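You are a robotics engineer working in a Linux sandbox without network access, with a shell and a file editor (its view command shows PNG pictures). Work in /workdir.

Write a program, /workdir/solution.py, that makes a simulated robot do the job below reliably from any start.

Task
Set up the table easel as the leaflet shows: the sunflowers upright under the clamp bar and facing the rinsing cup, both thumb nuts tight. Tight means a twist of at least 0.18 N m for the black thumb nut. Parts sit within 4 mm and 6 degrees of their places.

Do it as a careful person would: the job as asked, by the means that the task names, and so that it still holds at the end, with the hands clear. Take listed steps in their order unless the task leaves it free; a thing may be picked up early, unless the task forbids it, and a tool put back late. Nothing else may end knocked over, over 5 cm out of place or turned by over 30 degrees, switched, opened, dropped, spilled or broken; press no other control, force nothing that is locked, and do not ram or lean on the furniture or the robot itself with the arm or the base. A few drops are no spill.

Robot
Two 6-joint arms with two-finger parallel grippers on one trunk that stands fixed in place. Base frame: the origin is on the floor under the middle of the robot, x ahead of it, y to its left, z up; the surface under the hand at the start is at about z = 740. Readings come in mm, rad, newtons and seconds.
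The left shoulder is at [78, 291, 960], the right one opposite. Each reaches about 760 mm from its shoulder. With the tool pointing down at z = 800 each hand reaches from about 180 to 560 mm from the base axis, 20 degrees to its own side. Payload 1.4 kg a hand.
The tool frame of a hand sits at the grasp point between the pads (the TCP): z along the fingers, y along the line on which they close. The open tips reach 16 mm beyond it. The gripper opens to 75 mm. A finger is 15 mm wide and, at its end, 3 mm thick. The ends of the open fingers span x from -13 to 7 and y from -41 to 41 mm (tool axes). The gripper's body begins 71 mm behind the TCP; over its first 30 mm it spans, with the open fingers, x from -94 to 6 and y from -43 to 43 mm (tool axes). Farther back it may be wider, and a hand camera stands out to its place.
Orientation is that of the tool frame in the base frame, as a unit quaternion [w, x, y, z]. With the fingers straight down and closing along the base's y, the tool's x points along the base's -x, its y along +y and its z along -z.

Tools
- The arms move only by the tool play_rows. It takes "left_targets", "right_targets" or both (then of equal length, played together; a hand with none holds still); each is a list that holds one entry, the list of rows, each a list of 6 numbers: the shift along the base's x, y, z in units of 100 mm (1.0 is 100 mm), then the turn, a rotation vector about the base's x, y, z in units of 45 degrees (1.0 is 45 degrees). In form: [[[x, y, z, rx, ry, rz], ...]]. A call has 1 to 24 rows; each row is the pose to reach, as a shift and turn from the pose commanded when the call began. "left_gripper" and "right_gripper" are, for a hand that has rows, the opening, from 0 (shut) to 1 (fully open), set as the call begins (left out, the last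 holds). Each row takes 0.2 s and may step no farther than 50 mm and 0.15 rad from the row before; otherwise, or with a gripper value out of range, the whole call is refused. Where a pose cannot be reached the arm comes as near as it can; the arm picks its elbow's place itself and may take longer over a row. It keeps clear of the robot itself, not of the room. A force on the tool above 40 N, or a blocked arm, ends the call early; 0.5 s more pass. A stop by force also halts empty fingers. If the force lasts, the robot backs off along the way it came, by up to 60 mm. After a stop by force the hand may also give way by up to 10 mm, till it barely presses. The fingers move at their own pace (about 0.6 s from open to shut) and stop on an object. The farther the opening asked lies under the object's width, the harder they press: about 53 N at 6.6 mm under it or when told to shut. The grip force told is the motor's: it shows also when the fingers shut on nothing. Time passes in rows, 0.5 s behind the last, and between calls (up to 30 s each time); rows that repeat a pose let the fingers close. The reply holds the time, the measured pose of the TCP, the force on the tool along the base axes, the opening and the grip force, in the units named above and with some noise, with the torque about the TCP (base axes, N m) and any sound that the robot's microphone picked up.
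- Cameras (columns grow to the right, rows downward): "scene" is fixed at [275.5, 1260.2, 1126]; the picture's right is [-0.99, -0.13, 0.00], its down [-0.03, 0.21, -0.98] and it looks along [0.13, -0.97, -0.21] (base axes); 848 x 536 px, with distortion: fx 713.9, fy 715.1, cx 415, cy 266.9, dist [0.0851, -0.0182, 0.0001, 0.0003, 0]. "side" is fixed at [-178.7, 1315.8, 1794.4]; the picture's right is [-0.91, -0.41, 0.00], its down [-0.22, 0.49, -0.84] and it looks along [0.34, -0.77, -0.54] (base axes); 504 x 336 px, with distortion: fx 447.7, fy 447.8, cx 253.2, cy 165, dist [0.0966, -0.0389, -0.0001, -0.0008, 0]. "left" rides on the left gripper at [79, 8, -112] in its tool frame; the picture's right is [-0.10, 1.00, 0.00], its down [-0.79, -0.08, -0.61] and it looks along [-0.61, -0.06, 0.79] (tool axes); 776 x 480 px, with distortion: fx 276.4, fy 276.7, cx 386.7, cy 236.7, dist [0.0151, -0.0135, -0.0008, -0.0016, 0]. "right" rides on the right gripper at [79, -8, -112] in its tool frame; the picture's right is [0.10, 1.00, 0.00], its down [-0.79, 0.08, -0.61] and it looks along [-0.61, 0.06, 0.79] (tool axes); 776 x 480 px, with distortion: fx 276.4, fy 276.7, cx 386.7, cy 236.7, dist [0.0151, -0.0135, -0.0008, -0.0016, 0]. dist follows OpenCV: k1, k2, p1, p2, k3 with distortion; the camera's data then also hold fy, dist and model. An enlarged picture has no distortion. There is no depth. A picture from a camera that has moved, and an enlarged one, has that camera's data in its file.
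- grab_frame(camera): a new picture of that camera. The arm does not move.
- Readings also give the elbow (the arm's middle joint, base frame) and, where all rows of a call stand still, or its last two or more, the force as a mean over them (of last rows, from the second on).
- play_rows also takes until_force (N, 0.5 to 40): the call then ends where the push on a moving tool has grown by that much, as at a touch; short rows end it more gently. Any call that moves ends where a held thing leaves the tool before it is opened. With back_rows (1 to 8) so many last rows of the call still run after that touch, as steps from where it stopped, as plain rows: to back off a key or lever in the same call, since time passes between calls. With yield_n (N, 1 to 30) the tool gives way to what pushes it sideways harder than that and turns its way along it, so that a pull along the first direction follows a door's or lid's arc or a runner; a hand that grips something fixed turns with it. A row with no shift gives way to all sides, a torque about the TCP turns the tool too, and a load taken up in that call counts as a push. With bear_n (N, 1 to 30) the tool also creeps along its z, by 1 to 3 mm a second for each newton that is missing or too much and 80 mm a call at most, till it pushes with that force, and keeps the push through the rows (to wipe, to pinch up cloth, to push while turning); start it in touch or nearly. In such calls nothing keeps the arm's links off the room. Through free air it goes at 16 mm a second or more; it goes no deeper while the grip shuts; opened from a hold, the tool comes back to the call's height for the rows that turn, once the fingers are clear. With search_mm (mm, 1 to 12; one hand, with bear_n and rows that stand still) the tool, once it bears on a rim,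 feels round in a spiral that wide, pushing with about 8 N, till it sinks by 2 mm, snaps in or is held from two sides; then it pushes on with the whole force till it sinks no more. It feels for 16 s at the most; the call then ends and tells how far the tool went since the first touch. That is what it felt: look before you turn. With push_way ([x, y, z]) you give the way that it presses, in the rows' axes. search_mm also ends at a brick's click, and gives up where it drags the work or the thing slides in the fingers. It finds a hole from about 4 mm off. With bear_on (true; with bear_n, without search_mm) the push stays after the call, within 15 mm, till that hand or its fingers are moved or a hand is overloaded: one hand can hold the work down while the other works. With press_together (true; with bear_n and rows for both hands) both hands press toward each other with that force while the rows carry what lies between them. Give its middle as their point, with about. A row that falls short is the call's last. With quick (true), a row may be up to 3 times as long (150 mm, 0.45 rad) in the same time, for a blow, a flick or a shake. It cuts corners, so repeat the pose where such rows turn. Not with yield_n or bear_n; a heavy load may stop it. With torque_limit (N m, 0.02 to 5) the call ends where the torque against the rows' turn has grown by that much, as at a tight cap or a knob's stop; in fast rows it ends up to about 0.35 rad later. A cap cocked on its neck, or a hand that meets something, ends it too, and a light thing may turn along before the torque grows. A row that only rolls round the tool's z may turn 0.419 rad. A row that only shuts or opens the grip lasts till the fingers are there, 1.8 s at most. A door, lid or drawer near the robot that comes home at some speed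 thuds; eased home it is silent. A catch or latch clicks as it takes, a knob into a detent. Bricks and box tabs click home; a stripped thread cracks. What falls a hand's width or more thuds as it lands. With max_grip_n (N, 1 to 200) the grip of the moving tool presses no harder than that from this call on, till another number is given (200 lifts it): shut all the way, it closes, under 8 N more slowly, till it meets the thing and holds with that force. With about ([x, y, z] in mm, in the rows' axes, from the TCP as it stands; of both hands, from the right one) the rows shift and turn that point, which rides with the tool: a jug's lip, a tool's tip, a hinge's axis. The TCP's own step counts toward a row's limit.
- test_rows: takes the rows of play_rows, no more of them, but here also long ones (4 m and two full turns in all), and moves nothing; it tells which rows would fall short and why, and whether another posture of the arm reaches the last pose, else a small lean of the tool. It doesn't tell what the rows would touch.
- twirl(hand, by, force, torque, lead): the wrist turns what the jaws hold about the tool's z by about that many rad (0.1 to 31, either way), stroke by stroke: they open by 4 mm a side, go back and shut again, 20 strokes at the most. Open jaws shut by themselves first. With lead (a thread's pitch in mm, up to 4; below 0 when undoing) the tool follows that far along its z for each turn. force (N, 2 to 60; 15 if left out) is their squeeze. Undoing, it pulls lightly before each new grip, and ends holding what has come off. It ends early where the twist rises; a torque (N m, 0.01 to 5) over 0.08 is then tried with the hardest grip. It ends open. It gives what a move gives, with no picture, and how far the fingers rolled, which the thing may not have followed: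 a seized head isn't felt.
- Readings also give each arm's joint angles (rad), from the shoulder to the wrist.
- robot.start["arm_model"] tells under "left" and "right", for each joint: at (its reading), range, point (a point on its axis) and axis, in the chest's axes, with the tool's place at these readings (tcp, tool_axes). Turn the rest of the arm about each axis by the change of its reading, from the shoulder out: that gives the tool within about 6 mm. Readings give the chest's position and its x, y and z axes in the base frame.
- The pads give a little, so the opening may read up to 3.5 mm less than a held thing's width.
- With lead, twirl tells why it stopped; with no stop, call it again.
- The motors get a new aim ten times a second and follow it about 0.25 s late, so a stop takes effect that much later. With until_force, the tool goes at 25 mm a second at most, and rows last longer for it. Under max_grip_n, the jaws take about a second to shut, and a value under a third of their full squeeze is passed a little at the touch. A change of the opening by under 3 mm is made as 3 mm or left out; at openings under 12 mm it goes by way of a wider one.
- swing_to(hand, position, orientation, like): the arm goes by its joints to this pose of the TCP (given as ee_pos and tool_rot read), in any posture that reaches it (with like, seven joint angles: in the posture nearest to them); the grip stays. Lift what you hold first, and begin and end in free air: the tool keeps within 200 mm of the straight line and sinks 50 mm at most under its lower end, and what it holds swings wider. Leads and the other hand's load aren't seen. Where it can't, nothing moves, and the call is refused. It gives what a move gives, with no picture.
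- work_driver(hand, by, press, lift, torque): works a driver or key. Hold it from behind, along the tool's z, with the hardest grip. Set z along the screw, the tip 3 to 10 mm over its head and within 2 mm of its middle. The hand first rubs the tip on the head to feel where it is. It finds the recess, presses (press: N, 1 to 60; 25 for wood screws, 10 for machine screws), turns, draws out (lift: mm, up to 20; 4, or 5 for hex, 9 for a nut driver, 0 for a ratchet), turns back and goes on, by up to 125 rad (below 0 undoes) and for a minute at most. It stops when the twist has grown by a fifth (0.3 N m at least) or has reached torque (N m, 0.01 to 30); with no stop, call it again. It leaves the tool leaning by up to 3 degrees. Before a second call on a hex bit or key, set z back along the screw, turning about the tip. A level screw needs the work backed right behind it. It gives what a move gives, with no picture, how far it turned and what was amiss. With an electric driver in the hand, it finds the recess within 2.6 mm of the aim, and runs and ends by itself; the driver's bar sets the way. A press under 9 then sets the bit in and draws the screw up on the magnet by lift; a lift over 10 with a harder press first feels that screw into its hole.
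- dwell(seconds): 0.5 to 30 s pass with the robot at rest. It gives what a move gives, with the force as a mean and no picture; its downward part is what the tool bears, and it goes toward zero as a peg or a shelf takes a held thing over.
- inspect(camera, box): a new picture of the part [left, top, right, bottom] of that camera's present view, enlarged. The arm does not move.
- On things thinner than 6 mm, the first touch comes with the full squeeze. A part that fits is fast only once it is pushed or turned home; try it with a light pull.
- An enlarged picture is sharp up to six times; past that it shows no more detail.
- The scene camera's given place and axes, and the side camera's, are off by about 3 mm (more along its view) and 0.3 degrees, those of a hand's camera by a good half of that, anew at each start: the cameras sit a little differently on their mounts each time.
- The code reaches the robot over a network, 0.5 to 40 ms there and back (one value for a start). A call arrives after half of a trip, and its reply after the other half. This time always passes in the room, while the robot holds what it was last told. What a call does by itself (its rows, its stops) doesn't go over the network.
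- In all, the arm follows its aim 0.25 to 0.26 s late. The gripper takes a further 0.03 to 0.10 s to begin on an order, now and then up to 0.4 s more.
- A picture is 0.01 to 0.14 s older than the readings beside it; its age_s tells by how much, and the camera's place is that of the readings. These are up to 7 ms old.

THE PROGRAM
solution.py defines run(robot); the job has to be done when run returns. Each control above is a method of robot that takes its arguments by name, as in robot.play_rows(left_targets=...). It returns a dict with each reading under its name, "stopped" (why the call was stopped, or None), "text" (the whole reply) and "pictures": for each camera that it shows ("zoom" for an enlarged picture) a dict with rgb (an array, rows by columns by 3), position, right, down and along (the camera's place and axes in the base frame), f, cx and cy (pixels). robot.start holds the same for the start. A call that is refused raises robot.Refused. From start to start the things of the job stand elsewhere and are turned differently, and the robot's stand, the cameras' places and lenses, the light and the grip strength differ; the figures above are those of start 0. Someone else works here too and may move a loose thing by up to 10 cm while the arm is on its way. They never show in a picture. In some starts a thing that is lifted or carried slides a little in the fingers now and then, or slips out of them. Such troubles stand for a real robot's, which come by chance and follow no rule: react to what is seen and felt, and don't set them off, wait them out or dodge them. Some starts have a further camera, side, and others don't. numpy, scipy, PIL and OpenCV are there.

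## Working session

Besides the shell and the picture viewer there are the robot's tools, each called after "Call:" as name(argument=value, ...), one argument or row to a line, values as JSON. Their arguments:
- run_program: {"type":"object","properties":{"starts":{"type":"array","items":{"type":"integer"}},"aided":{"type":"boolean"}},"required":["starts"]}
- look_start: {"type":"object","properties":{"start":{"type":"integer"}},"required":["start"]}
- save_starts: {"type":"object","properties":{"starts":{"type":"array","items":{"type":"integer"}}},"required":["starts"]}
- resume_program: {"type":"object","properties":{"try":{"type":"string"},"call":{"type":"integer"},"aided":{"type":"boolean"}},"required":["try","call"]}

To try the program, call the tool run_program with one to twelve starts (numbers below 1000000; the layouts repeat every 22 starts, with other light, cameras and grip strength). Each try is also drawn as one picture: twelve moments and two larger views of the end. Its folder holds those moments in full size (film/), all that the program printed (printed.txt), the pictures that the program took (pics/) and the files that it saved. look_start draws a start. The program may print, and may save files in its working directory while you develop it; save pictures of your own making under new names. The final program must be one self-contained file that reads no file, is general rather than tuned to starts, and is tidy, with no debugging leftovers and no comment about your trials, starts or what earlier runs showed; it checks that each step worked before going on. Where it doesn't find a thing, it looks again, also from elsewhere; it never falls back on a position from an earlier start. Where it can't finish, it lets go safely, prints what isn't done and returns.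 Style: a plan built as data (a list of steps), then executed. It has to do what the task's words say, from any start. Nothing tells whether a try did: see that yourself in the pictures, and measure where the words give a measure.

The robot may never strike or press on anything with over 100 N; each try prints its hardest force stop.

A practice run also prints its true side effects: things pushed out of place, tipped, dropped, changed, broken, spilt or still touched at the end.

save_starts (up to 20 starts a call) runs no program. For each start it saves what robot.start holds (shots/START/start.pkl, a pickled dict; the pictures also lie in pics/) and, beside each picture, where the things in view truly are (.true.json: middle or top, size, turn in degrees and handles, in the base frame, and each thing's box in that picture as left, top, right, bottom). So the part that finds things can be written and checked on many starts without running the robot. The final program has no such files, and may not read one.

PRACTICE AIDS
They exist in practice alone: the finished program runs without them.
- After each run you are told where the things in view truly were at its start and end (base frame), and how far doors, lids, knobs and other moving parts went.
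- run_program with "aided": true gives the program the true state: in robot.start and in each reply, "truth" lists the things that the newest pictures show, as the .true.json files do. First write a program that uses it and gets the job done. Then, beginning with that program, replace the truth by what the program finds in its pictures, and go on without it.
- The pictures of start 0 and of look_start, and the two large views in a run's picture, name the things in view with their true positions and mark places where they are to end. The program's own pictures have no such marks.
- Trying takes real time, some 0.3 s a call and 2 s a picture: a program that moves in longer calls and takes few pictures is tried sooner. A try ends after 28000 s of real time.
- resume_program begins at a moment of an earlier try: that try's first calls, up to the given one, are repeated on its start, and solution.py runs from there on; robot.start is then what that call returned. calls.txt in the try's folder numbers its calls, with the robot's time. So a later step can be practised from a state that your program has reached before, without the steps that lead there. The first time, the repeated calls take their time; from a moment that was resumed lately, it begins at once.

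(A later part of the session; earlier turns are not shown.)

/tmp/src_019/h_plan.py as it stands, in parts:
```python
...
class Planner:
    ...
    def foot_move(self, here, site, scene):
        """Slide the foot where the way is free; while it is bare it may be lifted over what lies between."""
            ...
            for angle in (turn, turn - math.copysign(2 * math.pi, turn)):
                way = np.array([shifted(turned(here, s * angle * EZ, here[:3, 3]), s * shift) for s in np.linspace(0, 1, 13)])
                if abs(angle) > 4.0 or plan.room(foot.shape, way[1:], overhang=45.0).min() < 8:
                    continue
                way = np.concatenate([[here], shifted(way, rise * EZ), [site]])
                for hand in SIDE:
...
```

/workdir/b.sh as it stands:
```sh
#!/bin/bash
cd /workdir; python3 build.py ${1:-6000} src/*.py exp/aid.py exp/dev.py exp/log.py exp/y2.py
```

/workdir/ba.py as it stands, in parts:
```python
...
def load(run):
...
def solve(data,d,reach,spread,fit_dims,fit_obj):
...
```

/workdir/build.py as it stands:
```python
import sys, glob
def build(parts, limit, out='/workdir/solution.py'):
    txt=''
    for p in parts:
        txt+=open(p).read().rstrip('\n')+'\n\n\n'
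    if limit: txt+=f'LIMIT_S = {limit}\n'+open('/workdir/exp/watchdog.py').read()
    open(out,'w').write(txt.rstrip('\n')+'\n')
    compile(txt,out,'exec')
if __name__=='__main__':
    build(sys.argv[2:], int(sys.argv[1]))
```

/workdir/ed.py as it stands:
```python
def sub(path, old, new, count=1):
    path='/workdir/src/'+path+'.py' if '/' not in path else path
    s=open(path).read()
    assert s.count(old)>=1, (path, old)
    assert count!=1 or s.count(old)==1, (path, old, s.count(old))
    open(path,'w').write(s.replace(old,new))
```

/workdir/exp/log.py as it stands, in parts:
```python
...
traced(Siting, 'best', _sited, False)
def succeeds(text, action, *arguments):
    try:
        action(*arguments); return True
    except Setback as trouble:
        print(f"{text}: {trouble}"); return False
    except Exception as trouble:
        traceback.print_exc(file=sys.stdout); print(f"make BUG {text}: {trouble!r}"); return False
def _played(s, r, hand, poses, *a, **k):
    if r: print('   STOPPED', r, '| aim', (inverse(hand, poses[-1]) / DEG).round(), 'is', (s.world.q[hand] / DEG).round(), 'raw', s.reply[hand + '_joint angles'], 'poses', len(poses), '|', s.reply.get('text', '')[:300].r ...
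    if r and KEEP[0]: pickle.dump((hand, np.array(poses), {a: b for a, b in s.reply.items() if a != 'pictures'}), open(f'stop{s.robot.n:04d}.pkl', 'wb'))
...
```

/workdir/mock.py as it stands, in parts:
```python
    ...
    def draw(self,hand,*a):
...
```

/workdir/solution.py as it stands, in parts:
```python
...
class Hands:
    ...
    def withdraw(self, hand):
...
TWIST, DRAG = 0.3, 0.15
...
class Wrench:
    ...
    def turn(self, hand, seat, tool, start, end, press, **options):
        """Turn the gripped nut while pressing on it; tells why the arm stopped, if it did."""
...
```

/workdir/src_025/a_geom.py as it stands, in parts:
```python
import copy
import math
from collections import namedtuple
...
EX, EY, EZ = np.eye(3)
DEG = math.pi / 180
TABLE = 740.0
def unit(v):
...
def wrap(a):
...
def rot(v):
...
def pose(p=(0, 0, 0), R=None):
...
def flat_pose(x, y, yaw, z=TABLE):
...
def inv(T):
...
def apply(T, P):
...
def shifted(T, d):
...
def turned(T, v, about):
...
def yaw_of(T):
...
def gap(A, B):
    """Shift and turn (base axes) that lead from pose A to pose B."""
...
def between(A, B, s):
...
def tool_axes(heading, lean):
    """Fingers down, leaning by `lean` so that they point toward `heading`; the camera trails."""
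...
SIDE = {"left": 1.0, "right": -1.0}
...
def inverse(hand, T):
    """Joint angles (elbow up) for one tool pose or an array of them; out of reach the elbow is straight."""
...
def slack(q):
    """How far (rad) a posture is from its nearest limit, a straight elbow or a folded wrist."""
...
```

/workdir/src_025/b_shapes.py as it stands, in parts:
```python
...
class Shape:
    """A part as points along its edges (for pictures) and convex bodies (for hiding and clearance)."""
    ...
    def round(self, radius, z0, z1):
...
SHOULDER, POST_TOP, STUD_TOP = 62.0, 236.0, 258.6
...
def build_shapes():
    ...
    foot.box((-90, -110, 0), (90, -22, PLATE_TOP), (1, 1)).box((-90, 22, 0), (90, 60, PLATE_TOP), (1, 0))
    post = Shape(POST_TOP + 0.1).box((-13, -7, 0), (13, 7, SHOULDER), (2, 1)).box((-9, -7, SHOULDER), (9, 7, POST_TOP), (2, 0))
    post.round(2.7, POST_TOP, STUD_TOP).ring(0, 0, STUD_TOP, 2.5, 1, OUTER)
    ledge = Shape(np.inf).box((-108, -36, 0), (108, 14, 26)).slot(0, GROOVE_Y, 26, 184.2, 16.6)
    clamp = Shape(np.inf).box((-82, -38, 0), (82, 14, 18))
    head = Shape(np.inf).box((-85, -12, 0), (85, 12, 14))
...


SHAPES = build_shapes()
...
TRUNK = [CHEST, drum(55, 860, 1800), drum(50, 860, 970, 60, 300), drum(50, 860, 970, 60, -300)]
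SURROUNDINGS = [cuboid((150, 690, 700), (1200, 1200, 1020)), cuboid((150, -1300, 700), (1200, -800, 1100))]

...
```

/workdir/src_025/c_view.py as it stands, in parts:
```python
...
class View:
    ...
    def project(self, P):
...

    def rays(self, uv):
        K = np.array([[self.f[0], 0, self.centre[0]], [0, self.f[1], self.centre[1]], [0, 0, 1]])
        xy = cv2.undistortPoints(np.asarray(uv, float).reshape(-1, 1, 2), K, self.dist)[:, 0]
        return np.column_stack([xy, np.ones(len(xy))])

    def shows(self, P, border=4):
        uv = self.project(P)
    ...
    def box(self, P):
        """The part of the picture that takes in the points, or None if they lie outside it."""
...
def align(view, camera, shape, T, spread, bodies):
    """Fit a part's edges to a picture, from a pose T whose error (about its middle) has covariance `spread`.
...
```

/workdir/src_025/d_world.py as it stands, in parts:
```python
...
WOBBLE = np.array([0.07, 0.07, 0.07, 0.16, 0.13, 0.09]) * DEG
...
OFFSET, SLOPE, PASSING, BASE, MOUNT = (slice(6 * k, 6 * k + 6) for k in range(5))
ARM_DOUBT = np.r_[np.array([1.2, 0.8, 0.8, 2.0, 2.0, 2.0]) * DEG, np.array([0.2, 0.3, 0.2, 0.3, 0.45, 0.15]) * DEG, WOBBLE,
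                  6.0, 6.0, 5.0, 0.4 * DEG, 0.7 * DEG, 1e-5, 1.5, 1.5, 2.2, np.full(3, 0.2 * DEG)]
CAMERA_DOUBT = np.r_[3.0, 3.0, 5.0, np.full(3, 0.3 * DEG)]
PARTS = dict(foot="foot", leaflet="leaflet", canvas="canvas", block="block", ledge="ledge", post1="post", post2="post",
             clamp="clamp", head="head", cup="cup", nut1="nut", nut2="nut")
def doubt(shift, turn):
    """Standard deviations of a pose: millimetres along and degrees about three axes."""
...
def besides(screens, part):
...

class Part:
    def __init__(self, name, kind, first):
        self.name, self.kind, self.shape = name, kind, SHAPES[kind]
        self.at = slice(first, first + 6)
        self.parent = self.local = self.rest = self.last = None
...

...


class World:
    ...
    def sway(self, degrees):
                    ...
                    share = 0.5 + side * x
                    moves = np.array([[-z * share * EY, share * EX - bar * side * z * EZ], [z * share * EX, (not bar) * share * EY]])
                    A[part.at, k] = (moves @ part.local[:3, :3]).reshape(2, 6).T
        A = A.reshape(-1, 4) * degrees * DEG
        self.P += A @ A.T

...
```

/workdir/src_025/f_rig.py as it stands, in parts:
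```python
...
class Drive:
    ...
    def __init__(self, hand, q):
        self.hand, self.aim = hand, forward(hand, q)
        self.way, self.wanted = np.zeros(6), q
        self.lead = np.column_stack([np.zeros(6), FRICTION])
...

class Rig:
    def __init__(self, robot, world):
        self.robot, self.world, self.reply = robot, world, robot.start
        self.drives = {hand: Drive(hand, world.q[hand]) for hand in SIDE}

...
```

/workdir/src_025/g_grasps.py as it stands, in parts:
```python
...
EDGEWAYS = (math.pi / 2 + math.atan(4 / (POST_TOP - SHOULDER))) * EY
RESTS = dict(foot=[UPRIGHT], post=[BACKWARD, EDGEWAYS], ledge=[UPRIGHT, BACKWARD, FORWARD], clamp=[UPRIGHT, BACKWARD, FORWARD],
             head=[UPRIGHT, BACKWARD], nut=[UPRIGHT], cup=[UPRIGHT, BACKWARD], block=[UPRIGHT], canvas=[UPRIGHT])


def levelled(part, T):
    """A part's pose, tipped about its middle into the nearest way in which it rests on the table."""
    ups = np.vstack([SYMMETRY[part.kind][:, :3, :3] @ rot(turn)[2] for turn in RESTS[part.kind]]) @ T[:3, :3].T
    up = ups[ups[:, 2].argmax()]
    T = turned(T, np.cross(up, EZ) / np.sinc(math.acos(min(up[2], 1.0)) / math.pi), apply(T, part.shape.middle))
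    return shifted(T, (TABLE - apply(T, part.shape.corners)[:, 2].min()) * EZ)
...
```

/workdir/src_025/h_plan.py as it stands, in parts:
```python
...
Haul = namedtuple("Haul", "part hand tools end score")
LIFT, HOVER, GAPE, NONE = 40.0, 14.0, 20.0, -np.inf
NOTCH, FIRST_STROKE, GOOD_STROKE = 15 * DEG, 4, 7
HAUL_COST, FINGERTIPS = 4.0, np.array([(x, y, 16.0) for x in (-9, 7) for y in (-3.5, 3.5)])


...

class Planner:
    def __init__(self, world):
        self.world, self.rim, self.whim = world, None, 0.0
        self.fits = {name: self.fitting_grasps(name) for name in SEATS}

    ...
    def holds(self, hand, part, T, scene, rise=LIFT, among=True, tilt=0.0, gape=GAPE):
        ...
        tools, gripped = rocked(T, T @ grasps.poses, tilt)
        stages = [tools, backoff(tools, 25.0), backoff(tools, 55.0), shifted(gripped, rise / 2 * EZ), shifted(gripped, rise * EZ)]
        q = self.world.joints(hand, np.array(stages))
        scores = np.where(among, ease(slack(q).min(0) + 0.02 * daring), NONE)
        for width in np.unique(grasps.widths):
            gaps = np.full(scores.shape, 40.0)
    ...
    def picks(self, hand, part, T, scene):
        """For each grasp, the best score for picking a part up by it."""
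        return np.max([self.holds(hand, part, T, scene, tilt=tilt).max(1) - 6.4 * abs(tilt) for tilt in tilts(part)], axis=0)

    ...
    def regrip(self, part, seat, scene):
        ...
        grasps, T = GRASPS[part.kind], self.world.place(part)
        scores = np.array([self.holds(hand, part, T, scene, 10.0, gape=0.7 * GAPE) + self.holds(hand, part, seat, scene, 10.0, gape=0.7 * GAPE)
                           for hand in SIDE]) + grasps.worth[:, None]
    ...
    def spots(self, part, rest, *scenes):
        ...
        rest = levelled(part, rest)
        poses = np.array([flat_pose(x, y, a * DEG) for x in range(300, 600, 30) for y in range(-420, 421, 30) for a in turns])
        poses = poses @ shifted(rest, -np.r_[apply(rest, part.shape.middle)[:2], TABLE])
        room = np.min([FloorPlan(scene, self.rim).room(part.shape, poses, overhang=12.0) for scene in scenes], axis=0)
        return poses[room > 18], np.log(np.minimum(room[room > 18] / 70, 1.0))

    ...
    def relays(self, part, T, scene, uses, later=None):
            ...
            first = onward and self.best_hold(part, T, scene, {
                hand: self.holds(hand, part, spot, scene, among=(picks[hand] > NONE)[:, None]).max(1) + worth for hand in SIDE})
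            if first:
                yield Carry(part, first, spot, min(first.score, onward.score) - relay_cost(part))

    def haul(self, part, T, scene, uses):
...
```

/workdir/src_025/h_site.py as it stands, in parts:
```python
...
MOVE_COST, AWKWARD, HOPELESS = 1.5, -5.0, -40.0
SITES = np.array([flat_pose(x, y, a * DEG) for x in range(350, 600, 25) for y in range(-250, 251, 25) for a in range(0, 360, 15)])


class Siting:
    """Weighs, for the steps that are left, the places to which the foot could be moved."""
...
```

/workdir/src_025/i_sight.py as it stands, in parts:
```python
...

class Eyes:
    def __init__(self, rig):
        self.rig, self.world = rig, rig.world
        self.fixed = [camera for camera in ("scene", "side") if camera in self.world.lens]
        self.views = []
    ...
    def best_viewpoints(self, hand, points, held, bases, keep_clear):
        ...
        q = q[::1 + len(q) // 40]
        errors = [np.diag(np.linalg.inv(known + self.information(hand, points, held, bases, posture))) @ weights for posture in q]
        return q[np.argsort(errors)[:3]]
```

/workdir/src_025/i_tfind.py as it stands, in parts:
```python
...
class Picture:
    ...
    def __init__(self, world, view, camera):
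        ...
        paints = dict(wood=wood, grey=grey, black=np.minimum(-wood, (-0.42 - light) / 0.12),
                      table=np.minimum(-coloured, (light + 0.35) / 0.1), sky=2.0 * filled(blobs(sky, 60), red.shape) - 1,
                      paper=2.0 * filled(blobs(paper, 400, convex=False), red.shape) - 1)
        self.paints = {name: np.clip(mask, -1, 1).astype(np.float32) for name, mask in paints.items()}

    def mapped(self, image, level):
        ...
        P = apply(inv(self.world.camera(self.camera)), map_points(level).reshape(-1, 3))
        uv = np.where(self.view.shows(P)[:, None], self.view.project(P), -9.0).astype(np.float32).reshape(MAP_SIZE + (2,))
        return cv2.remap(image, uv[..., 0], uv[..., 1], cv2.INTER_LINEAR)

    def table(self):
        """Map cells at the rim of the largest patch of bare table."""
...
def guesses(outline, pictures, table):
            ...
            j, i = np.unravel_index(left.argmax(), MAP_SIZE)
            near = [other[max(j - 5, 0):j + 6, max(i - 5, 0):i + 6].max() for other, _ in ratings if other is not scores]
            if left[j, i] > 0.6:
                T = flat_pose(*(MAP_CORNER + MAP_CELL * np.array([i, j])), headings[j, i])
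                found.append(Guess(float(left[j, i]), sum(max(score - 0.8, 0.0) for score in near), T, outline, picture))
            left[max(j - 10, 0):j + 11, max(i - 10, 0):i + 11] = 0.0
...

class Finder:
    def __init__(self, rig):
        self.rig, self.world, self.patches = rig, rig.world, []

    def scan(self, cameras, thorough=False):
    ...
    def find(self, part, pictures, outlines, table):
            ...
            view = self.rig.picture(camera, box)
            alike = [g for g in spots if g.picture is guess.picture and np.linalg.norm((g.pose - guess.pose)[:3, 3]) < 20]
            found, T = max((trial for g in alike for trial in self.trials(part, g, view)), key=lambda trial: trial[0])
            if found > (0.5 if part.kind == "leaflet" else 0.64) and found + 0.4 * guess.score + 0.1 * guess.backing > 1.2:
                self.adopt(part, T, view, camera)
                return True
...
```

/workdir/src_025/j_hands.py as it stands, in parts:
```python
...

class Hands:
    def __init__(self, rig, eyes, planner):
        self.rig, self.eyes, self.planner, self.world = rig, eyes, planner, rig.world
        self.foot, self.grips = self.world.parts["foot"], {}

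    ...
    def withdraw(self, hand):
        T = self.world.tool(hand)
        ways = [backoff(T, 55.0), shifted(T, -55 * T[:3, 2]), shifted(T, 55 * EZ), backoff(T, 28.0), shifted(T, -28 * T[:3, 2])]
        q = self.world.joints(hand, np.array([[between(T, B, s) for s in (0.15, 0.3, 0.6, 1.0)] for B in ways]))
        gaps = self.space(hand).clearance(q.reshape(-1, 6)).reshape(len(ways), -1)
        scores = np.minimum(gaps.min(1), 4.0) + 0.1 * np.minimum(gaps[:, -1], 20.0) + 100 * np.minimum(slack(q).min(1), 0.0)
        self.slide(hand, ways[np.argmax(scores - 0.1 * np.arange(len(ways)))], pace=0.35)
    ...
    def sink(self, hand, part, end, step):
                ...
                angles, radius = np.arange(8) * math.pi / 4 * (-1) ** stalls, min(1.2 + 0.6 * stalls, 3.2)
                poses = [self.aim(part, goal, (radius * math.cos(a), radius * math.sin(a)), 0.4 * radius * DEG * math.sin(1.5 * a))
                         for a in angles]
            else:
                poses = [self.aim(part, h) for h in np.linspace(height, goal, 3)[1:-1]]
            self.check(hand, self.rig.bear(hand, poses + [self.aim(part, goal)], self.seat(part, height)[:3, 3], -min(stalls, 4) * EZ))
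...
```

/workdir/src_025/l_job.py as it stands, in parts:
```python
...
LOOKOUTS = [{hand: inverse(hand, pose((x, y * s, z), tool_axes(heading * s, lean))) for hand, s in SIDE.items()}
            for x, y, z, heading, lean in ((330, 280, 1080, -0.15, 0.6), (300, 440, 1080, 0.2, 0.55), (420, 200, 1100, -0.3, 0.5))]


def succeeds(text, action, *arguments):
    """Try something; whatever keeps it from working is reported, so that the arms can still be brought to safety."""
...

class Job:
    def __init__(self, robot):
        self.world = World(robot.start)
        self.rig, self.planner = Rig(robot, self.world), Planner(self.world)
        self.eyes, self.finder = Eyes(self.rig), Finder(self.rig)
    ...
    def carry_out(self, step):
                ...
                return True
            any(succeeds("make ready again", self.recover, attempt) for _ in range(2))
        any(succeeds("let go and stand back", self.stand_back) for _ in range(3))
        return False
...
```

```bash
cd /workdir; cat > /tmp/wrap.py <<'EOF'
R = {}
def L(name, first, text, last=None): R.setdefault(name, []).append((first, last or first, text.strip('\n')))

L('b_shapes', 146, '''
    post = Shape(POST_TOP + 0.1).box((-13, -7, 0), (13, 7, SHOULDER), (2, 1))
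    post.box((-9, -7, SHOULDER), (9, 7, POST_TOP), (2, 0))
''')
L('d_world', 9, '''
ARM_DOUBT = np.r_[np.array([1.2, 0.8, 0.8, 2.0, 2.0, 2.0]) * DEG, np.array([0.2, 0.3, 0.2, 0.3, 0.45, 0.15]) * DEG,
                  WOBBLE, 6.0, 6.0, 5.0, 0.4 * DEG, 0.7 * DEG, 1e-5, 1.5, 1.5, 2.2, np.full(3, 0.2 * DEG)]
''', 10)
L('d_world', 201, '''
                    moves = np.array([[-z * share * EY, share * EX - bar * side * z * EZ],
                                      [z * share * EX, (not bar) * share * EY]])
''')
L('d_world', 209, '''
        change = self.sensitivity(part.parent) - self.sensitivity(parent)
        A[part.at] += np.linalg.solve(carry(T, part.shape.middle), change)
''')
L('d_world', 259, '''
        bodies = besides(screens or self.screens(camera), part)
        return J, align(view, self.camera(camera), part.shape, T, spread, bodies)
''')
L('d_world', 263, '''
        trust = 0.3 if part.kind in ("leaflet", "canvas") else 1.0
        soften = np.linalg.inv(np.eye(6) + fit.information @ floor) * trust
''')
L('e_space', 59, '''
        P = apply(self.world.tool(self.hand, q), self.points[::2])
        return np.minimum(links, self.gap_to_balls(P, centres[None], sizes)) - 8.0
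''')
L('e_space', 103, '''
        """A posture to try from q: by the joints, or with the tool shifted (mostly up and back) and swung round."""
''')
L('f_rig', 62, '''
            miss = reply[hand + "_ee_pos"] - T[:3, 3]
            self.world.moved(hand, q + J.T @ np.linalg.solve(J @ J.T + 4000 * np.eye(3), miss))
''')
L('f_rig', 77, '''
            moves = [gap(drive.aim, T) for T in steps[first:first + ROWS]]
            rows = [np.r_[d / 100, r / (45 * DEG)].tolist() for d, r in moves]
''')
L('f_rig', 120, '''
        """Bring the tool to a pose, with a point that is fixed to it within `shift` mm; tells how far off it is."""
''')
L('g_grasps', 16, '''
RESTS = dict(foot=[UPRIGHT], post=[BACKWARD, EDGEWAYS], ledge=[UPRIGHT, BACKWARD, FORWARD],
             clamp=[UPRIGHT, BACKWARD, FORWARD], head=[UPRIGHT, BACKWARD], nut=[UPRIGHT], cup=[UPRIGHT, BACKWARD],
             block=[UPRIGHT], canvas=[UPRIGHT])
# How the flat wooden parts are taken across their length: the middle and width of the grip, the height of the
# fingertips, the places along the length, and the distance from the middle that costs one point of worth.
CROSSWISE = dict(foot=(0, 44, 21, (0, 30, 60, 95), 90), ledge=(-11, 50, 4, (0, 30, 86, 96), 250),
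                 clamp=(-12, 52, 3, (0, 25, 50, 70), 200), head=(0, 24, 2.5, (0, 30, 72), 200))
''', 17)
L('g_grasps', 48, '''
                tool = grasp_pose(point + rise, side * closing, down, side * lean)
                found.append((tool, width, worth - 0.3 * lean ** 2))
''')
L('g_grasps', 53, '''
            width = 26 if z < SHOULDER else 18
            add(np.array([0, 4.5, z]), EX, EY, (-30, -20, -10, 0, 10, 20, 35, 48), width, -abs(z - 90) / 200)
''')
L('g_grasps', 62, '''
        leans = (-52, -46, -38, -28, -20, -10, 0, 10, 20, 28, 38, 46, 52)
        for x in (-30, -15, 0, 15, 30):
            add(np.array([x, 0, 118.0]), EY, -EZ, leans, 15, -abs(x) / 200, lift=False)
''', 63)
L('g_grasps', 68, '''
        middle, width, floor, spots, arm = CROSSWISE[kind]
        height, sides = SHAPES[kind].hi[2], (1,) if kind == "head" else (1, -1)
        for x in sorted({sign * spot for spot in spots for sign in (1, -1)}):
            add(np.array([x, middle, floor]), EY, -EZ, leans, width, -abs(x) / arm, sides=sides)
        for x in (-30, 0, 30) if kind != "foot" else ():
            for s in sides:
                point = np.array([x, middle - s * (width / 2 - 19), height / 2])
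                add(point, EZ, s * EY, (-35, 0, 35), height, -1.0 - abs(x) / arm)
''', 75)
L('h_plan', 62, '''
        swing = np.cross(unit(before), unit(after))[2] * EZ
        poses.append(turned(shifted(poses[-1], step), swing, tip + (k + 1) * step))
''')
L('h_plan', 74, '''
        near = np.abs(poses[:, :2, 3] - T[:2, 3]).max(1) < 35
        scores[near & ((poses[:, :3, :3] * T[:3, :3]).sum((1, 2)) > 2.85)] = NONE
''')
L('h_plan', 92, '''
        cells = np.rint((P[..., :2] - self.CORNER) / self.CELL)
        return np.clip(cells, 0, np.array(self.SIZE[::-1]) - 1).astype(np.int32)
''')
L('h_plan', 134, '''
        stages = [tools, backoff(tools, 25.0), backoff(tools, 55.0),
                  shifted(gripped, rise / 2 * EZ), shifted(gripped, rise * EZ)]
''')
L('h_plan', 151, '''
        rise, among = seat.mouths[0][0] + HOVER, self.fits[part.name] & among
        scores = self.holds(hand, part, site @ seat.pose, scene, rise, among, gape=SNUG)
''')
L('h_plan', 161, '''
        return np.max([self.holds(hand, part, T, scene, tilt=tilt).max(1) - TILT_COST * abs(tilt)
                       for tilt in tilts(part)], axis=0)
''')
L('h_plan', 177, '''
        """The first move in getting a part to its place, if any; it scores less where the place is barely in reach."""
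''')
L('h_plan', 182, '''
        move = (self.carry(part, T, scene, uses)
                or best_of(self.clearing(part, T, scene, uses), self.haul(part, T, scene, uses)))
''')
L('h_plan', 198, '''
            near = other.sure and other in scene and np.linalg.norm((scene[other] - T)[:3, 3]) < 400
            if near and self.carry(part, T, rest, uses):
                anyhow = dict.fromkeys(SIDE, GRASPS[other.kind].worth)
                for move in self.relays(other, scene[other], {**rest, part: T}, anyhow):
''', 199)
L('h_plan', 208, '''
        scores = np.array([sum(self.holds(hand, part, place, scene, 10.0, gape=SNUG) for place in (T, seat))
                           for hand in SIDE]) + grasps.worth[:, None]
        if scores.max() == NONE:
            return None
        h, g, k = np.unravel_index(scores.argmax(), scores.shape)
        return Hold(list(SIDE)[h], g, grasps.poses[g, k], grasps.widths[g], 0.0, scores.max())
''', 211)
L('h_plan', 216, '''
        seat = site @ shifted(SEATS[part.name].pose, height * EZ)
        scene = {**self.scene(part), **self.assembled(site, part.name)}
''')
L('h_plan', 218, '''
        runs = np.array([over_stroke(scores, n) + 2.0 * math.log(n) for n in lengths]) + grasps.worth[:, None]
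''')
L('h_plan', 230, '''
        for spot in tried:
            if self.holds(hold.hand, part, spot, scene, among=only(part, hold)).max() > NONE:
                return spot
        return part.rest
''')
L('h_plan', 236, '''
        poses = np.array([flat_pose(x, y, a * DEG)
                          for x in range(300, 600, 30) for y in range(-420, 421, 30) for a in turns])
''')
L('h_plan', 242, '''
        """For an array of a part's poses: the best that the joints make of the grasps, given each hand's scores."""
''')
L('h_plan', 255, '''
        """Carries, the likeliest first, to spots from which the part can go to its place, now or in a later scene."""
''')
L('h_plan', 259, '''
        uses_there = {hand: use + lying for hand, use in uses.items()}
        guess += self.reach(part, spots, picks) + self.reach(part, spots, uses_there)
''')
L('h_plan', 263, '''
                hand: self.holds(hand, part, spot, scene, among=(picks[hand] > NONE)[:, None]).max(1) + worth
                for hand in SIDE})
''')
L('h_plan', 279, '''
                options += [(tip + np.outer(range(n), step), way[n - 1]) for n in (5, 8, 12, 16) if n <= free]
''')
L('h_plan', 283, '''
        lengths = np.array([len(tips) for tips, _ in options])
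        guess = np.log(np.clip(plan.room(shape, ends, 15.0) / 50, 0.05, 1.0)) - lengths / 20
''')
L('h_plan', 298, '''
            bearing = math.atan2(out[1], out[0])
            turns = np.array([pose(R=tool_axes(bearing + heading * DEG, lean * DEG) @ rot(EZ * roll * DEG))
                              for heading in range(-60, 61, 20) for lean in (10, 20, 30, 39, 47)
                              for roll in (0, -45, 45, -90, 90)])
''', 299)
L('h_plan', 303, '''
            checked = np.concatenate([shifted(tools[::3], 5 * EZ), shifted(tools[[0, -1]], LIFT * EZ)])
            q = self.world.joints(hand, checked)
''')
L('h_site', 4, '''
SITES = np.array([flat_pose(x, y, a * DEG)
                  for x in range(350, 600, 25) for y in range(-250, 251, 25) for a in range(0, 360, 15)])
''')
L('h_site', 14, '''
        plan = FloorPlan(planner.scene(self.foot, *posts), planner.rim)
        self.sites = SITES[plan.room(self.foot.shape, SITES, 25.0) > 14]
''')
L('h_site', 28, '''
                    at_chest = (wrist[..., 0] < 240) & (wrist[..., 2] < 930)
                    scores = np.where(at_chest, NONE, ease(slack(inverse(hand, stages)).min(0) - 0.02))
                    scores = over_stroke(scores, GOOD_STROKE) if part.kind == "nut" else scores
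                    best = np.maximum(best, scores.max(1) + picks[g])
''', 29)
L('h_site', 52, '''
            rating = self.rating(site, name)
            score += rating * (2.0 if name == names[0] and rating == HOPELESS else 1.0)
''')
L('h_site', 62, '''
        roomy = np.where(room > 14, 1.2 * np.log(np.clip(room / 70, 0.1, 1.0)), NONE)
        guess = sum(map(self.guess, now)) + roomy - MOVE_COST
''')
L('h_site', 70, '''
            riders = {part: inv(here) @ T for part, T in easel.items() if part is not self.foot}
            way = self.foot_move(here, site, scene, riders)
''')
L('h_site', 81, '''
        awkward = (name for name in names if name != "canvas" and self.rating(site, name) < AWKWARD)
        for part in map(self.world.parts.get, awkward):
''')
L('h_site', 92, '''
        """A hold and a way: the foot slides where that is free; while it is bare it may be lifted over things."""
''')
L('h_site', 96, '''
            tall = {p: T for p, T in scene.items() if apply(T, p.shape.corners)[:, 2].max() > TABLE + rise - 14}
            plan = FloorPlan(tall, self.planner.rim)
''')
L('h_site', 98, '''
                way = np.array([shifted(turned(here, s * angle * EZ, here[:3, 3]), s * shift)
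                                for s in np.linspace(0, 1, 13)])
''')
L('h_site', 104, '''
                    steady = np.abs(np.diff(q[1:-1], axis=0)).max((0, 2)) < 0.7
                    steady &= (grasps.worth > -0.6) | (rise == 0)
''')
L('h_site', 108, '''
                        better = scores > (best[0].score if best else NONE)
                        scores += self.planner.holds(hand, foot, T, around, 1.0, better[:, None])[:, 0]
''')
L('i_sight', 12, '''
    """How well pictures back some parts: the best share of edges found, their number, and whether that is clear."""
''')
L('i_sight', 20, '''
    best = max(np.divide(*tally(some)) for some in pictures if some)
    return Verdict(best, found, found > 0.78 * expected and weakest > 0.3)
''')
L('i_sight', 72, '''
        """Go through the last pictures again, both ways, with more leeway for the parts that are in doubt."""
''')
L('i_sight', 85, '''
            margin = sum(2.0 + 0.05 * v.found for _, v in doubtful)
            if sum(v.found for v in second) > sum(v.found for v in verdicts) + margin:
''')
L('i_sight', 102, '''
            middle = pose(apply(world.place(part), part.shape.middle))
            world.loosen(part, doubt((size, size, 0), (0, 0, size / 2)), middle)
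''')
L('i_sight', 106, '''
        parts = self.world.assembly(part)
        pictures = [[self.world.fit(view, camera, p)[1] for p in parts] for view, camera in self.views]
''')
L('i_sight', 153, '''
        errors = [np.diag(np.linalg.inv(known + self.information(hand, points, held, bases, posture))) @ weights
                  for posture in q]
''')
L('i_tfind', 107, '''
                      table=np.minimum(-coloured, (light + 0.35) / 0.1),
                      sky=2.0 * filled(blobs(sky, 60), red.shape) - 1,
''')
L('i_tfind', 114, '''
        uv = np.where(self.view.shows(P)[:, None], self.view.project(P), -9.0)
        uv = uv.astype(np.float32).reshape(MAP_SIZE + (2,))
''')
L('i_tfind', 135, '''
        mask = self.paints[outline.paint] * self.uncovered()
        for heading, scores in zip(outline.headings, outline.scores(self, mask)):
''')
L('i_tfind', 148, '''
            near = [other[max(j - 5, 0):j + 6, max(i - 5, 0):i + 6].max()
                    for other, _ in ratings if other is not scores]
''')
L('i_tfind', 151, '''
                backing = sum(max(score - 0.8, 0.0) for score in near)
                found.append(Guess(float(left[j, i]), backing, T, outline, picture))
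''')
L('i_tfind', 166, '''
            unseen = some and max(fit.found for fit in some) < 0.4 and max(fit.expected for fit in some) > 12
            if unseen and part.parent is None:
''')
L('i_tfind', 192, '''
        spot = flat_pose(*part.local[:2, 3], yaw_of(part.local))
        self.world.put(block, None, spot, doubt((8, 4, 0.05), (0.02, 0.02, 2)))
''')
L('i_tfind', 217, '''
        ranks = [self.trials(part, g, g.picture.view)[0][0] + 0.4 * g.score + 0.1 * g.backing for g in spots]
''')
L('i_tfind', 226, '''
            alike = [g for g in spots
                     if g.picture is guess.picture and np.linalg.norm((g.pose - guess.pose)[:3, 3]) < 20]
''')
L('i_tfind', 228, '''
            least = 0.5 if part.kind == "leaflet" else 0.64
            if found > least and found + 0.4 * guess.score + 0.1 * guess.backing > 1.2:
''')
L('i_tfind', 235, '''
        unevenness = doubt((0.02, 0.02, 0.3), (2.0, 0.1, 0.02)) if part.kind == "canvas" else doubt(0.05, 0.02)
        world.put(part, None, T, unevenness)
''')
L('i_tfind', 237, '''
        screens = {**world.screens(camera), "stand": self.stand(part, T)}
        J, fit = world.fit(view, camera, part, screens, self.leeway(part))
''')
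L('j_hands', 104, '''
            gripped = rocked(T, T @ hold.tool, hold.tilt)[1]
            self.rig.bear(hand, [between(aim(0.0), gripped, s) for s in np.linspace(0.1, 1, 10)],
''')
L('j_hands', 161, '''
        ways = [backoff(T, 55.0), shifted(T, -55 * T[:3, 2]), shifted(T, 55 * EZ),
                backoff(T, 28.0), shifted(T, -28 * T[:3, 2])]
''')
L('j_hands', 164, '''
        scores = (np.minimum(gaps.min(1), 4.0) + 0.1 * np.minimum(gaps[:, -1], 20.0)
                  + 100 * np.minimum(slack(q).min(1), 0.0))
''')
L('j_hands', 179, '''
        scene, grip = self.planner.scene(), self.grips[hand]
        self.orient(hand, self.planner.holds(hand, part, spot, scene, among=only(part, grip)))
        above, down = (world.joints(hand, shifted(spot, height * EZ) @ inv(part.local)) for height in (LIFT, 0.0))
        self.travel(hand, above, then=[down])
''', 180)
L('j_hands', 192, '''
            poses = [shifted(spot, (height - k) * EZ) @ inv(part.local) for k in (1.5, 3.0)]
            self.check(hand, self.rig.bear(hand, poses, spot[:3, 3], -1.0 * EZ * (height < 2)))
''', 193)
L('j_hands', 222, '''
        above = world.joints(hand, shifted(haul.tools[0], LIFT * EZ))
        self.travel(hand, above, 0.0, then=world.joints(hand, haul.tools))
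''')
L('j_hands', 231, '''
        along = unit(tools[-1, :3, 3] - tools[0, :3, 3])
        stopped = (self.rig.bear(hand, tools[[0]], tip, -1.5 * EZ)
                   or self.rig.bear(hand, tools[[0, 0]], tip, -HAUL_PRESS * EZ)
                   or self.rig.bear(hand, tools, tip, HAUL_PRESS * (0.3 * along - EZ)))
''', 232)
L('j_hands', 241, '''
        above = world.joints(hand, backoff(way[0] @ hold.tool, 55.0))
        self.travel(hand, above, then=world.joints(hand, way @ hold.tool))
''')
L('j_hands', 244, '''
        heights = [2.0] * (len(way) - 2) + [8.0 if lifted else 2.0]
        targets = [shifted(T, height * EZ) @ inv(self.foot.local) for T, height in zip(way[1:], heights)]
''')
L('j_hands', 313, '''
        site, grip = self.world.place(self.foot), self.grips[hand]
        return self.planner.seat_scores(hand, part, site, self.planner.scene(), only(part, grip))
''')
L('j_hands', 324, '''
        higher = world.joints(hand, np.array([self.aim(part, top + h) for h in (32, 24)]))
        self.travel(hand, next((q for q in higher if slack(q) > 0.02), down[0]), then=down)
''', 325)
L('j_hands', 356, '''
                poses = [self.aim(part, goal, (radius * math.cos(a), radius * math.sin(a)),
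                                  0.4 * radius * DEG * math.sin(1.5 * a)) for a in angles]
''', 357)
L('j_hands', 360, '''
            poses.append(self.aim(part, goal))
            self.check(hand, self.rig.bear(hand, poses, self.seat(part, height)[:3, 3], -min(stalls, 4) * EZ))
''')
L('j_hands', 378, '''
        home = self.aim(part, self.height(part) - 2)
        self.check(hand, self.rig.bear(hand, [home] * 2, self.seat(part)[:3, 3], -4.0 * EZ))
''')
L('j_hands', 407, '''
        points = np.vstack([self.focus(part, 0.0), self.focus(part, top)])
        self.confirm([self.foot], self.eyes.fixed + list(SIDE), points)
''')
L('k_nuts', 18, '''
        angles = np.linspace(start, end, int(abs(end - start) / 0.135) + 2)
        return np.array([seat @ pose(R=rot(-EZ * a)) @ tool for a in angles])
''')
L('k_nuts', 57, '''
            angle = -yaw_of(inv(seat) @ self.world.tool(hand) @ inv(hold.tool))
            angle = np.clip(wrap(angle - stroke / 2) + stroke / 2, 0.0, stroke)
''')
L('k_nuts', 71, '''
        above = world.joints(hand, backoff(hands.seat(part, height) @ hold.tool, 55.0))
        hands.travel(hand, above, hold.width + SNUG, arc)
''')
L('l_job', 6, '''
            for x, y, z, heading, lean in ((330, 280, 1080, -0.15, 0.6), (300, 440, 1080, 0.2, 0.55),
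                                           (420, 200, 1100, -0.3, 0.5))]
''')
L('l_job', 52, '''
                postures = {hand: self.eyes.viewpoints(hand, target, (330,), (45, 70))[round_ % 2::6] for hand in SIDE}
''')
L('l_job', 74, '''
        """While the foot is bare, bring nearer those parts from this one on that the easel will get in the way of."""
''')
L('l_job', 155, '''
        """Look round and free the arms for another try; every other time a held part is put down, to be taken anew."""
''')
for name, edits in R.items():
    lines = open(f'/workdir/src_025/{name}.py').read().split('\n')
    for first, last, text in sorted(edits, reverse=True):
        lines[first - 1:last] = text.split('\n')
    s = '\n'.join(lines).replace('0.7 * GAPE', 'SNUG').replace('6.4 * abs(tilt)', 'TILT_COST * abs(tilt)')
    open(f'/workdir/src/{name}.py', 'w').write(s)
EOF
python3 /tmp/wrap.py; cat > /tmp/e.py <<'EOF'
from ed import sub
sub('h_plan', '''LIFT, HOVER, GAPE, NONE = 40.0, 14.0, 20.0, -np.inf
NOTCH, FIRST_STROKE, GOOD_STROKE = 15 * DEG, 4, 7
HAUL_COST, FINGERTIPS = 4.0, np.array([(x, y, 16.0) for x in (-9, 7) for y in (-3.5, 3.5)])
''', '''LIFT, HOVER = 40.0, 14.0                          # mm over the table, and over the opening that a part goes into
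GAPE, SNUG = 20.0, 14.0                           # mm wider than a part that the fingers open, and so at the easel
NOTCH, FIRST_STROKE, GOOD_STROKE = 15 * DEG, 4, 7  # strokes on a nut are counted in notches
NONE, HAUL_COST, TILT_COST = -np.inf, 4.0, 6.4    # scores are 0 at best, and NONE where there is no way
FINGERTIPS = np.array([(x, y, 16.0) for x in (-9, 7) for y in (-3.5, 3.5)])
'''.replace('14.0                          #', '14.0                           #').replace('14.0                           # mm wider', '14.0                            # mm wider').replace('6.4    #', '6.4     #'))
sub('c_view', '''    def rays(self, uv):
        K = np.array([[self.f[0], 0, self.centre[0]], [0, self.f[1], self.centre[1]], [0, 0, 1]])
        xy = cv2.undistortPoints(np.asarray(uv, float).reshape(-1, 1, 2), K, self.dist)[:, 0]
        return np.column_stack([xy, np.ones(len(xy))])

''', '')
sub('f_rig', "self.way, self.wanted = np.zeros(6), q", "self.way = np.zeros(6)")
sub('f_rig', "class Rig:\n", 'class Rig:\n    """The robot\'s controls, in terms of postures and true poses."""\n\n')
sub('d_world', "class Part:\n", 'class Part:\n    """A thing and its pose (`local`) in its parent\'s frame: the room (None), a hand or the foot."""\n\n')
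sub('h_plan', "class Planner:\n", 'class Planner:\n    """Chooses grasps and moves; `whim` varies the choice after failed tries."""\n\n')
sub('i_sight', "class Eyes:\n", 'class Eyes:\n    """Checks and refines parts whose place is roughly known, in enlarged pictures."""\n\n')
sub('i_tfind', "class Finder:\n", 'class Finder:\n    """Looks over the table for parts whose place is not known."""\n\n')
sub('j_hands', "class Hands:\n", 'class Hands:\n    """Takes, carries, fits and lets go of parts, and raises a Setback wherever that does not work out."""\n\n')
sub('l_job', "class Job:\n", 'class Job:\n    """The actions that the plan\'s steps are made of; each can be taken up again after a setback."""\n\n')
sub('l_job', '''def succeeds(text, action, *arguments):
    """Try something; whatever keeps it from working is reported, so that the arms can still be brought to safety."""
    try:
        action(*arguments)
        return True
    except Exception as trouble:
        print(f"{text}: {trouble}")
        return False
''', '''def succeeds(text, action, *arguments, tries=1):
    """Try something; whatever keeps it from working is reported, so that the arms can still be brought to safety."""
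    for _ in range(tries):
        try:
            action(*arguments)
            return True
        except Exception as trouble:
            print(f"{text}: {trouble}")
    return False
''')
sub('l_job', 'any(succeeds("make ready again", self.recover, attempt) for _ in range(2))', 'succeeds("make ready again", self.recover, attempt, tries=2)')
sub('l_job', 'any(succeeds("let go and stand back", self.stand_back) for _ in range(3))', 'succeeds("let go and stand back", self.stand_back, tries=3)')
sub('a_geom', 'import copy\n', '''"""Sets up the table easel: uprights, ledge, canvas, clamp bar, head bar, thumb nuts and rinsing cup.

The steps are listed in PLAN, at the end of the file. The parts are found by their colours and outlines, and then
followed by fitting their edges to pictures; the same fits correct the arms' and the cameras' errors. Each part is
set over its place by sight, eased down by feel and looked at once more after it is let go of.
Lengths are in millimetres, angles in radians, and poses are 4 x 4 matrices in the base frame unless said otherwise.
"""
import copy
''')
sub('b_shapes', 'SURROUNDINGS = [', '# The arms stay out of the room to either side of the table.\nSURROUNDINGS = [')
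s=open('exp/log.py').read()
s=s.replace('''def succeeds(text, action, *arguments):
    try:
        action(*arguments); return True
    except Setback as trouble:
        print(f"{text}: {trouble}"); return False
    except Exception as trouble:
        traceback.print_exc(file=sys.stdout); print(f"make BUG {text}: {trouble!r}"); return False
''','''def succeeds(text, action, *arguments, tries=1):
    for _ in range(tries):
        try:
            action(*arguments); return True
        except Setback as trouble:
            print(f"{text}: {trouble}")
        except Exception as trouble:
            traceback.print_exc(file=sys.stdout); print(f"make BUG {text}: {trouble!r}")
    return False
''')
open('exp/log.py','w').write(s)
EOF
PYTHONPATH=/workdir python3 /tmp/e.py; awk 'length($0)>120{print FILENAME":"FNR":"$0}' src/*.py; head -12 src/h_plan.py; diff -r src_025 src | grep -c '^[<>]'; diff -r src_025 src | grep '^<' | awk 'length($0)<=122' | cut -c1-130
```

```text
# ---------------------------------------------------------------- choosing grasps and places

Hold = namedtuple("Hold", "hand index tool width tilt score")
Carry = namedtuple("Carry", "part hold spot score")
Haul = namedtuple("Haul", "part hand tools end score")
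LIFT, HOVER = 40.0, 14.0                           # mm over the table, and over the opening that a part goes into
GAPE, SNUG = 20.0, 14.0                            # mm wider than a part that the fingers open, and so at the easel
NOTCH, FIRST_STROKE, GOOD_STROKE = 15 * DEG, 4, 7  # strokes on a nut are counted in notches
NONE, HAUL_COST, TILT_COST = -np.inf, 4.0, 6.4     # scores are 0 at best, and NONE where there is no way
FINGERTIPS = np.array([(x, y, 16.0) for x in (-9, 7) for y in (-3.5, 3.5)])


364
<     def rays(self, uv):
<         K = np.array([[self.f[0], 0, self.centre[0]], [0, self.f[1], self.centre[1]], [0, 0, 1]])
<         xy = cv2.undistortPoints(np.asarray(uv, float).reshape(-1, 1, 2), K, self.dist)[:, 0]
<         return np.column_stack([xy, np.ones(len(xy))])
< 
<                   6.0, 6.0, 5.0, 0.4 * DEG, 0.7 * DEG, 1e-5, 1.5, 1.5, 2.2, np.full(3, 0.2 * DEG)]
<         self.way, self.wanted = np.zeros(6), q
<              head=[UPRIGHT, BACKWARD], nut=[UPRIGHT], cup=[UPRIGHT, BACKWARD], block=[UPRIGHT], canvas=[UPRIGHT])
<             for s in (1,) if kind == "head" else (1, -1):
<                 height = SHAPES[kind].hi[2]
< LIFT, HOVER, GAPE, NONE = 40.0, 14.0, 20.0, -np.inf
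< NOTCH, FIRST_STROKE, GOOD_STROKE = 15 * DEG, 4, 7
< HAUL_COST, FINGERTIPS = 4.0, np.array([(x, y, 16.0) for x in (-9, 7) for y in (-3.5, 3.5)])
<                 use = use - 6.4 * abs(tilt)
<         scores = np.array([self.holds(hand, part, seat, scene, 1.0, gape=0.7 * GAPE) for hand in SIDE])
<             self.rig.grip(hand, self.grips[hand].width + 0.7 * GAPE)
<         opening = min(hold.width + (GAPE + 40 * abs(hold.tilt) if part.parent is None else 0.7 * GAPE), 75.0)
<         self.rig.grip(hand, min(width + 0.7 * GAPE, 75.0))
<                                            spot[:3, 3], -1.0 * EZ * (height < 2)))
<         self.travel(hand, (higher + [down[0]])[0], then=down)
<                          for a in angles]
< def succeeds(text, action, *arguments):
<     try:
<         action(*arguments)
<         return True
<     except Exception as trouble:
<         print(f"{text}: {trouble}")
<         return False
<             any(succeeds("make ready again", self.recover, attempt) for _ in range(2))
<         any(succeeds("let go and stand back", self.stand_back) for _ in range(3))
```

```bash
cd /workdir; export OMP_NUM_THREADS=1 OPENBLAS_NUM_THREADS=1; ./b.sh 11000; timeout 500 python3 mock.py 1 9 15 19; for n in 1 9 15 19; do diff <(sed -E 's/ [0-9]+r\]/]/' /tmp/mk$n/log.txt) <(sed -E 's/ [0-9]+r\]/]/' /tmp/ref_$n.log) | wc -l; done; grep -c "haul" /tmp/ref_*.log
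mkdir -p /tmp/cmp; python3 - <<'EOF'
import sys,glob; sys.path.insert(0,'/workdir')
from build import build
build(sorted(glob.glob('/workdir/src_025/*.py')),0,'/tmp/cmp/old.py'); build(sorted(glob.glob('/workdir/src/*.py')),0,'/tmp/cmp/new.py')
EOF
cat > /tmp/cmp/t.py <<'EOF'
import pickle, numpy as np, cv2, old, new
class R:
    def __init__(s,n): s.start=pickle.load(open(f'/workdir/shots/{n}/start.pkl','rb'))
    def grab_frame(s,camera): return dict(pictures={camera:s.start['pictures'][camera]})
    def inspect(s,camera,box): return dict(pictures={'zoom':s.start['pictures'][camera]})
for n in (3,8):
    out=[]
    for M in (old,new):
        j=M.Job(R(n)); j.look_from({}); j.look_from({},True); f=j.foot
        if f.sure: j.hands.disturb(3.0); j.eyes.watch([f],j.eyes.fixed+['left','right']); j.eyes.widen(f,4); j.eyes.backing(f)
        out.append(np.r_[j.world.x,j.world.P.ravel(),np.ravel([p.local for p in j.world.present()])])
    print(n,len(j.world.present()),np.abs(out[0]-out[1]).max())
EOF
cd /tmp/cmp; timeout 200 python3 t.py
```

```text
done | 0 setbacks []
1 580 2963 90
done | 0 setbacks []
9 544 2873 54
done | 0 setbacks []
15 581 2880 49
done | 0 setbacks []
19 578 2921 52
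0
0
0
0
/tmp/ref_1.log:1
/tmp/ref_15.log:0
/tmp/ref_19.log:1
/tmp/ref_9.log:0
3 12 0.0
8 12 0.0
```

```bash
cd /workdir; export OMP_NUM_THREADS=1 OPENBLAS_NUM_THREADS=1; cat > /tmp/e.py <<'EOF'
from ed import sub
sub('k_nuts', '''                tight = self.draw(hand, seat, hold.tool, stroke, twists)
            else:
                tight, stiff = False, self.turn(''', '''                twist = self.draw(hand, seat, hold.tool, stroke, twists)
            else:
                twist, stiff = 0.0, self.turn(''')
sub('k_nuts', '''            if tight:
                hands.withdraw(hand)
''', '''            if twist >= TWIST:
                print(f"A thumb nut is drawn tight with {twist:.2f} N m.")
                hands.withdraw(hand)
''')
sub('k_nuts', '''"""Turn in small steps; tells whether the twist, less the arm's own drag, came up to TWIST."""''', '''"""Turn in small steps until the twist, less the arm's own drag, comes up to TWIST; returns that twist."""''')
sub('k_nuts', "        return min(recent[-2:]) >= TWIST\n", "        return min(recent[-2:])\n")
EOF
PYTHONPATH=/workdir python3 /tmp/e.py; ./b.sh 11000; timeout 300 python3 mock.py 9; grep "drawn tight" /tmp/mk9/log.txt; python3 build.py 0 src/*.py; wc -l solution.py; tail -32 solution.py; grep -n -E "open\(|pickle|truth|/workdir|import " solution.py
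```

```text
done | 0 setbacks []
9 542 2814 50
A thumb nut is drawn tight with 0.50 N m.
A thumb nut is drawn tight with 0.50 N m.
2867 solution.py
        for attempt in range(ATTEMPTS):
            self.planner.whim = 0.8 * max(attempt - 1, 0)
            if succeeds(step.text, step.action, self, self.world.parts.get(step.part)):
                return True
            succeeds("make ready again", self.recover, attempt, tries=2)
        succeeds("let go and stand back", self.stand_back, tries=3)
        return False


PLAN = [Step("find the parts", Job.survey, None),
        Step("stand the foot within reach", Job.site, "post1"),
        Step("lay the other parts within reach", Job.gather, "ledge"),
        Step("put the first upright into the foot", Job.fit, "post1"),
        Step("put the second upright into the foot", Job.fit, "post2"),
        Step("stand the easel within reach", Job.site, "ledge"),
        Step("slide the ledge down the uprights", Job.fit, "ledge"),
        Step("stand the canvas in the ledge", Job.fit, "canvas"),
        Step("slide the clamp bar onto the canvas", Job.fit, "clamp"),
        Step("put the head bar on the studs", Job.fit, "head"),
        Step("tighten the first thumb nut", Job.screw, "nut1"),
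        Step("tighten the second thumb nut", Job.screw, "nut2"),
        Step("set the rinsing cup in its recess", Job.fit, "cup"),
        Step("take the hands clear", Job.finish, None)]


def run(robot):
    job = Job(robot)
    for done, step in enumerate(PLAN):
        if not job.carry_out(step):
            print("Not done: " + "; ".join(step.text for step in PLAN[done:]))
            return
    print("The easel is set up.")
8:import copy
9:import math
10:from collections import namedtuple
12:import cv2
13:import numpy as np
14:from scipy.ndimage import maximum_filter1d
15:from scipy.spatial import ConvexHull
16:from scipy.spatial.transform import Rotation
2265:    def open(self, hand, width):
2274:        self.open(hand, self.grips[hand].width)
2606:            hands.open(hand, hold.width)
2831:                    hands.open(hand, world.opening[hand])
```

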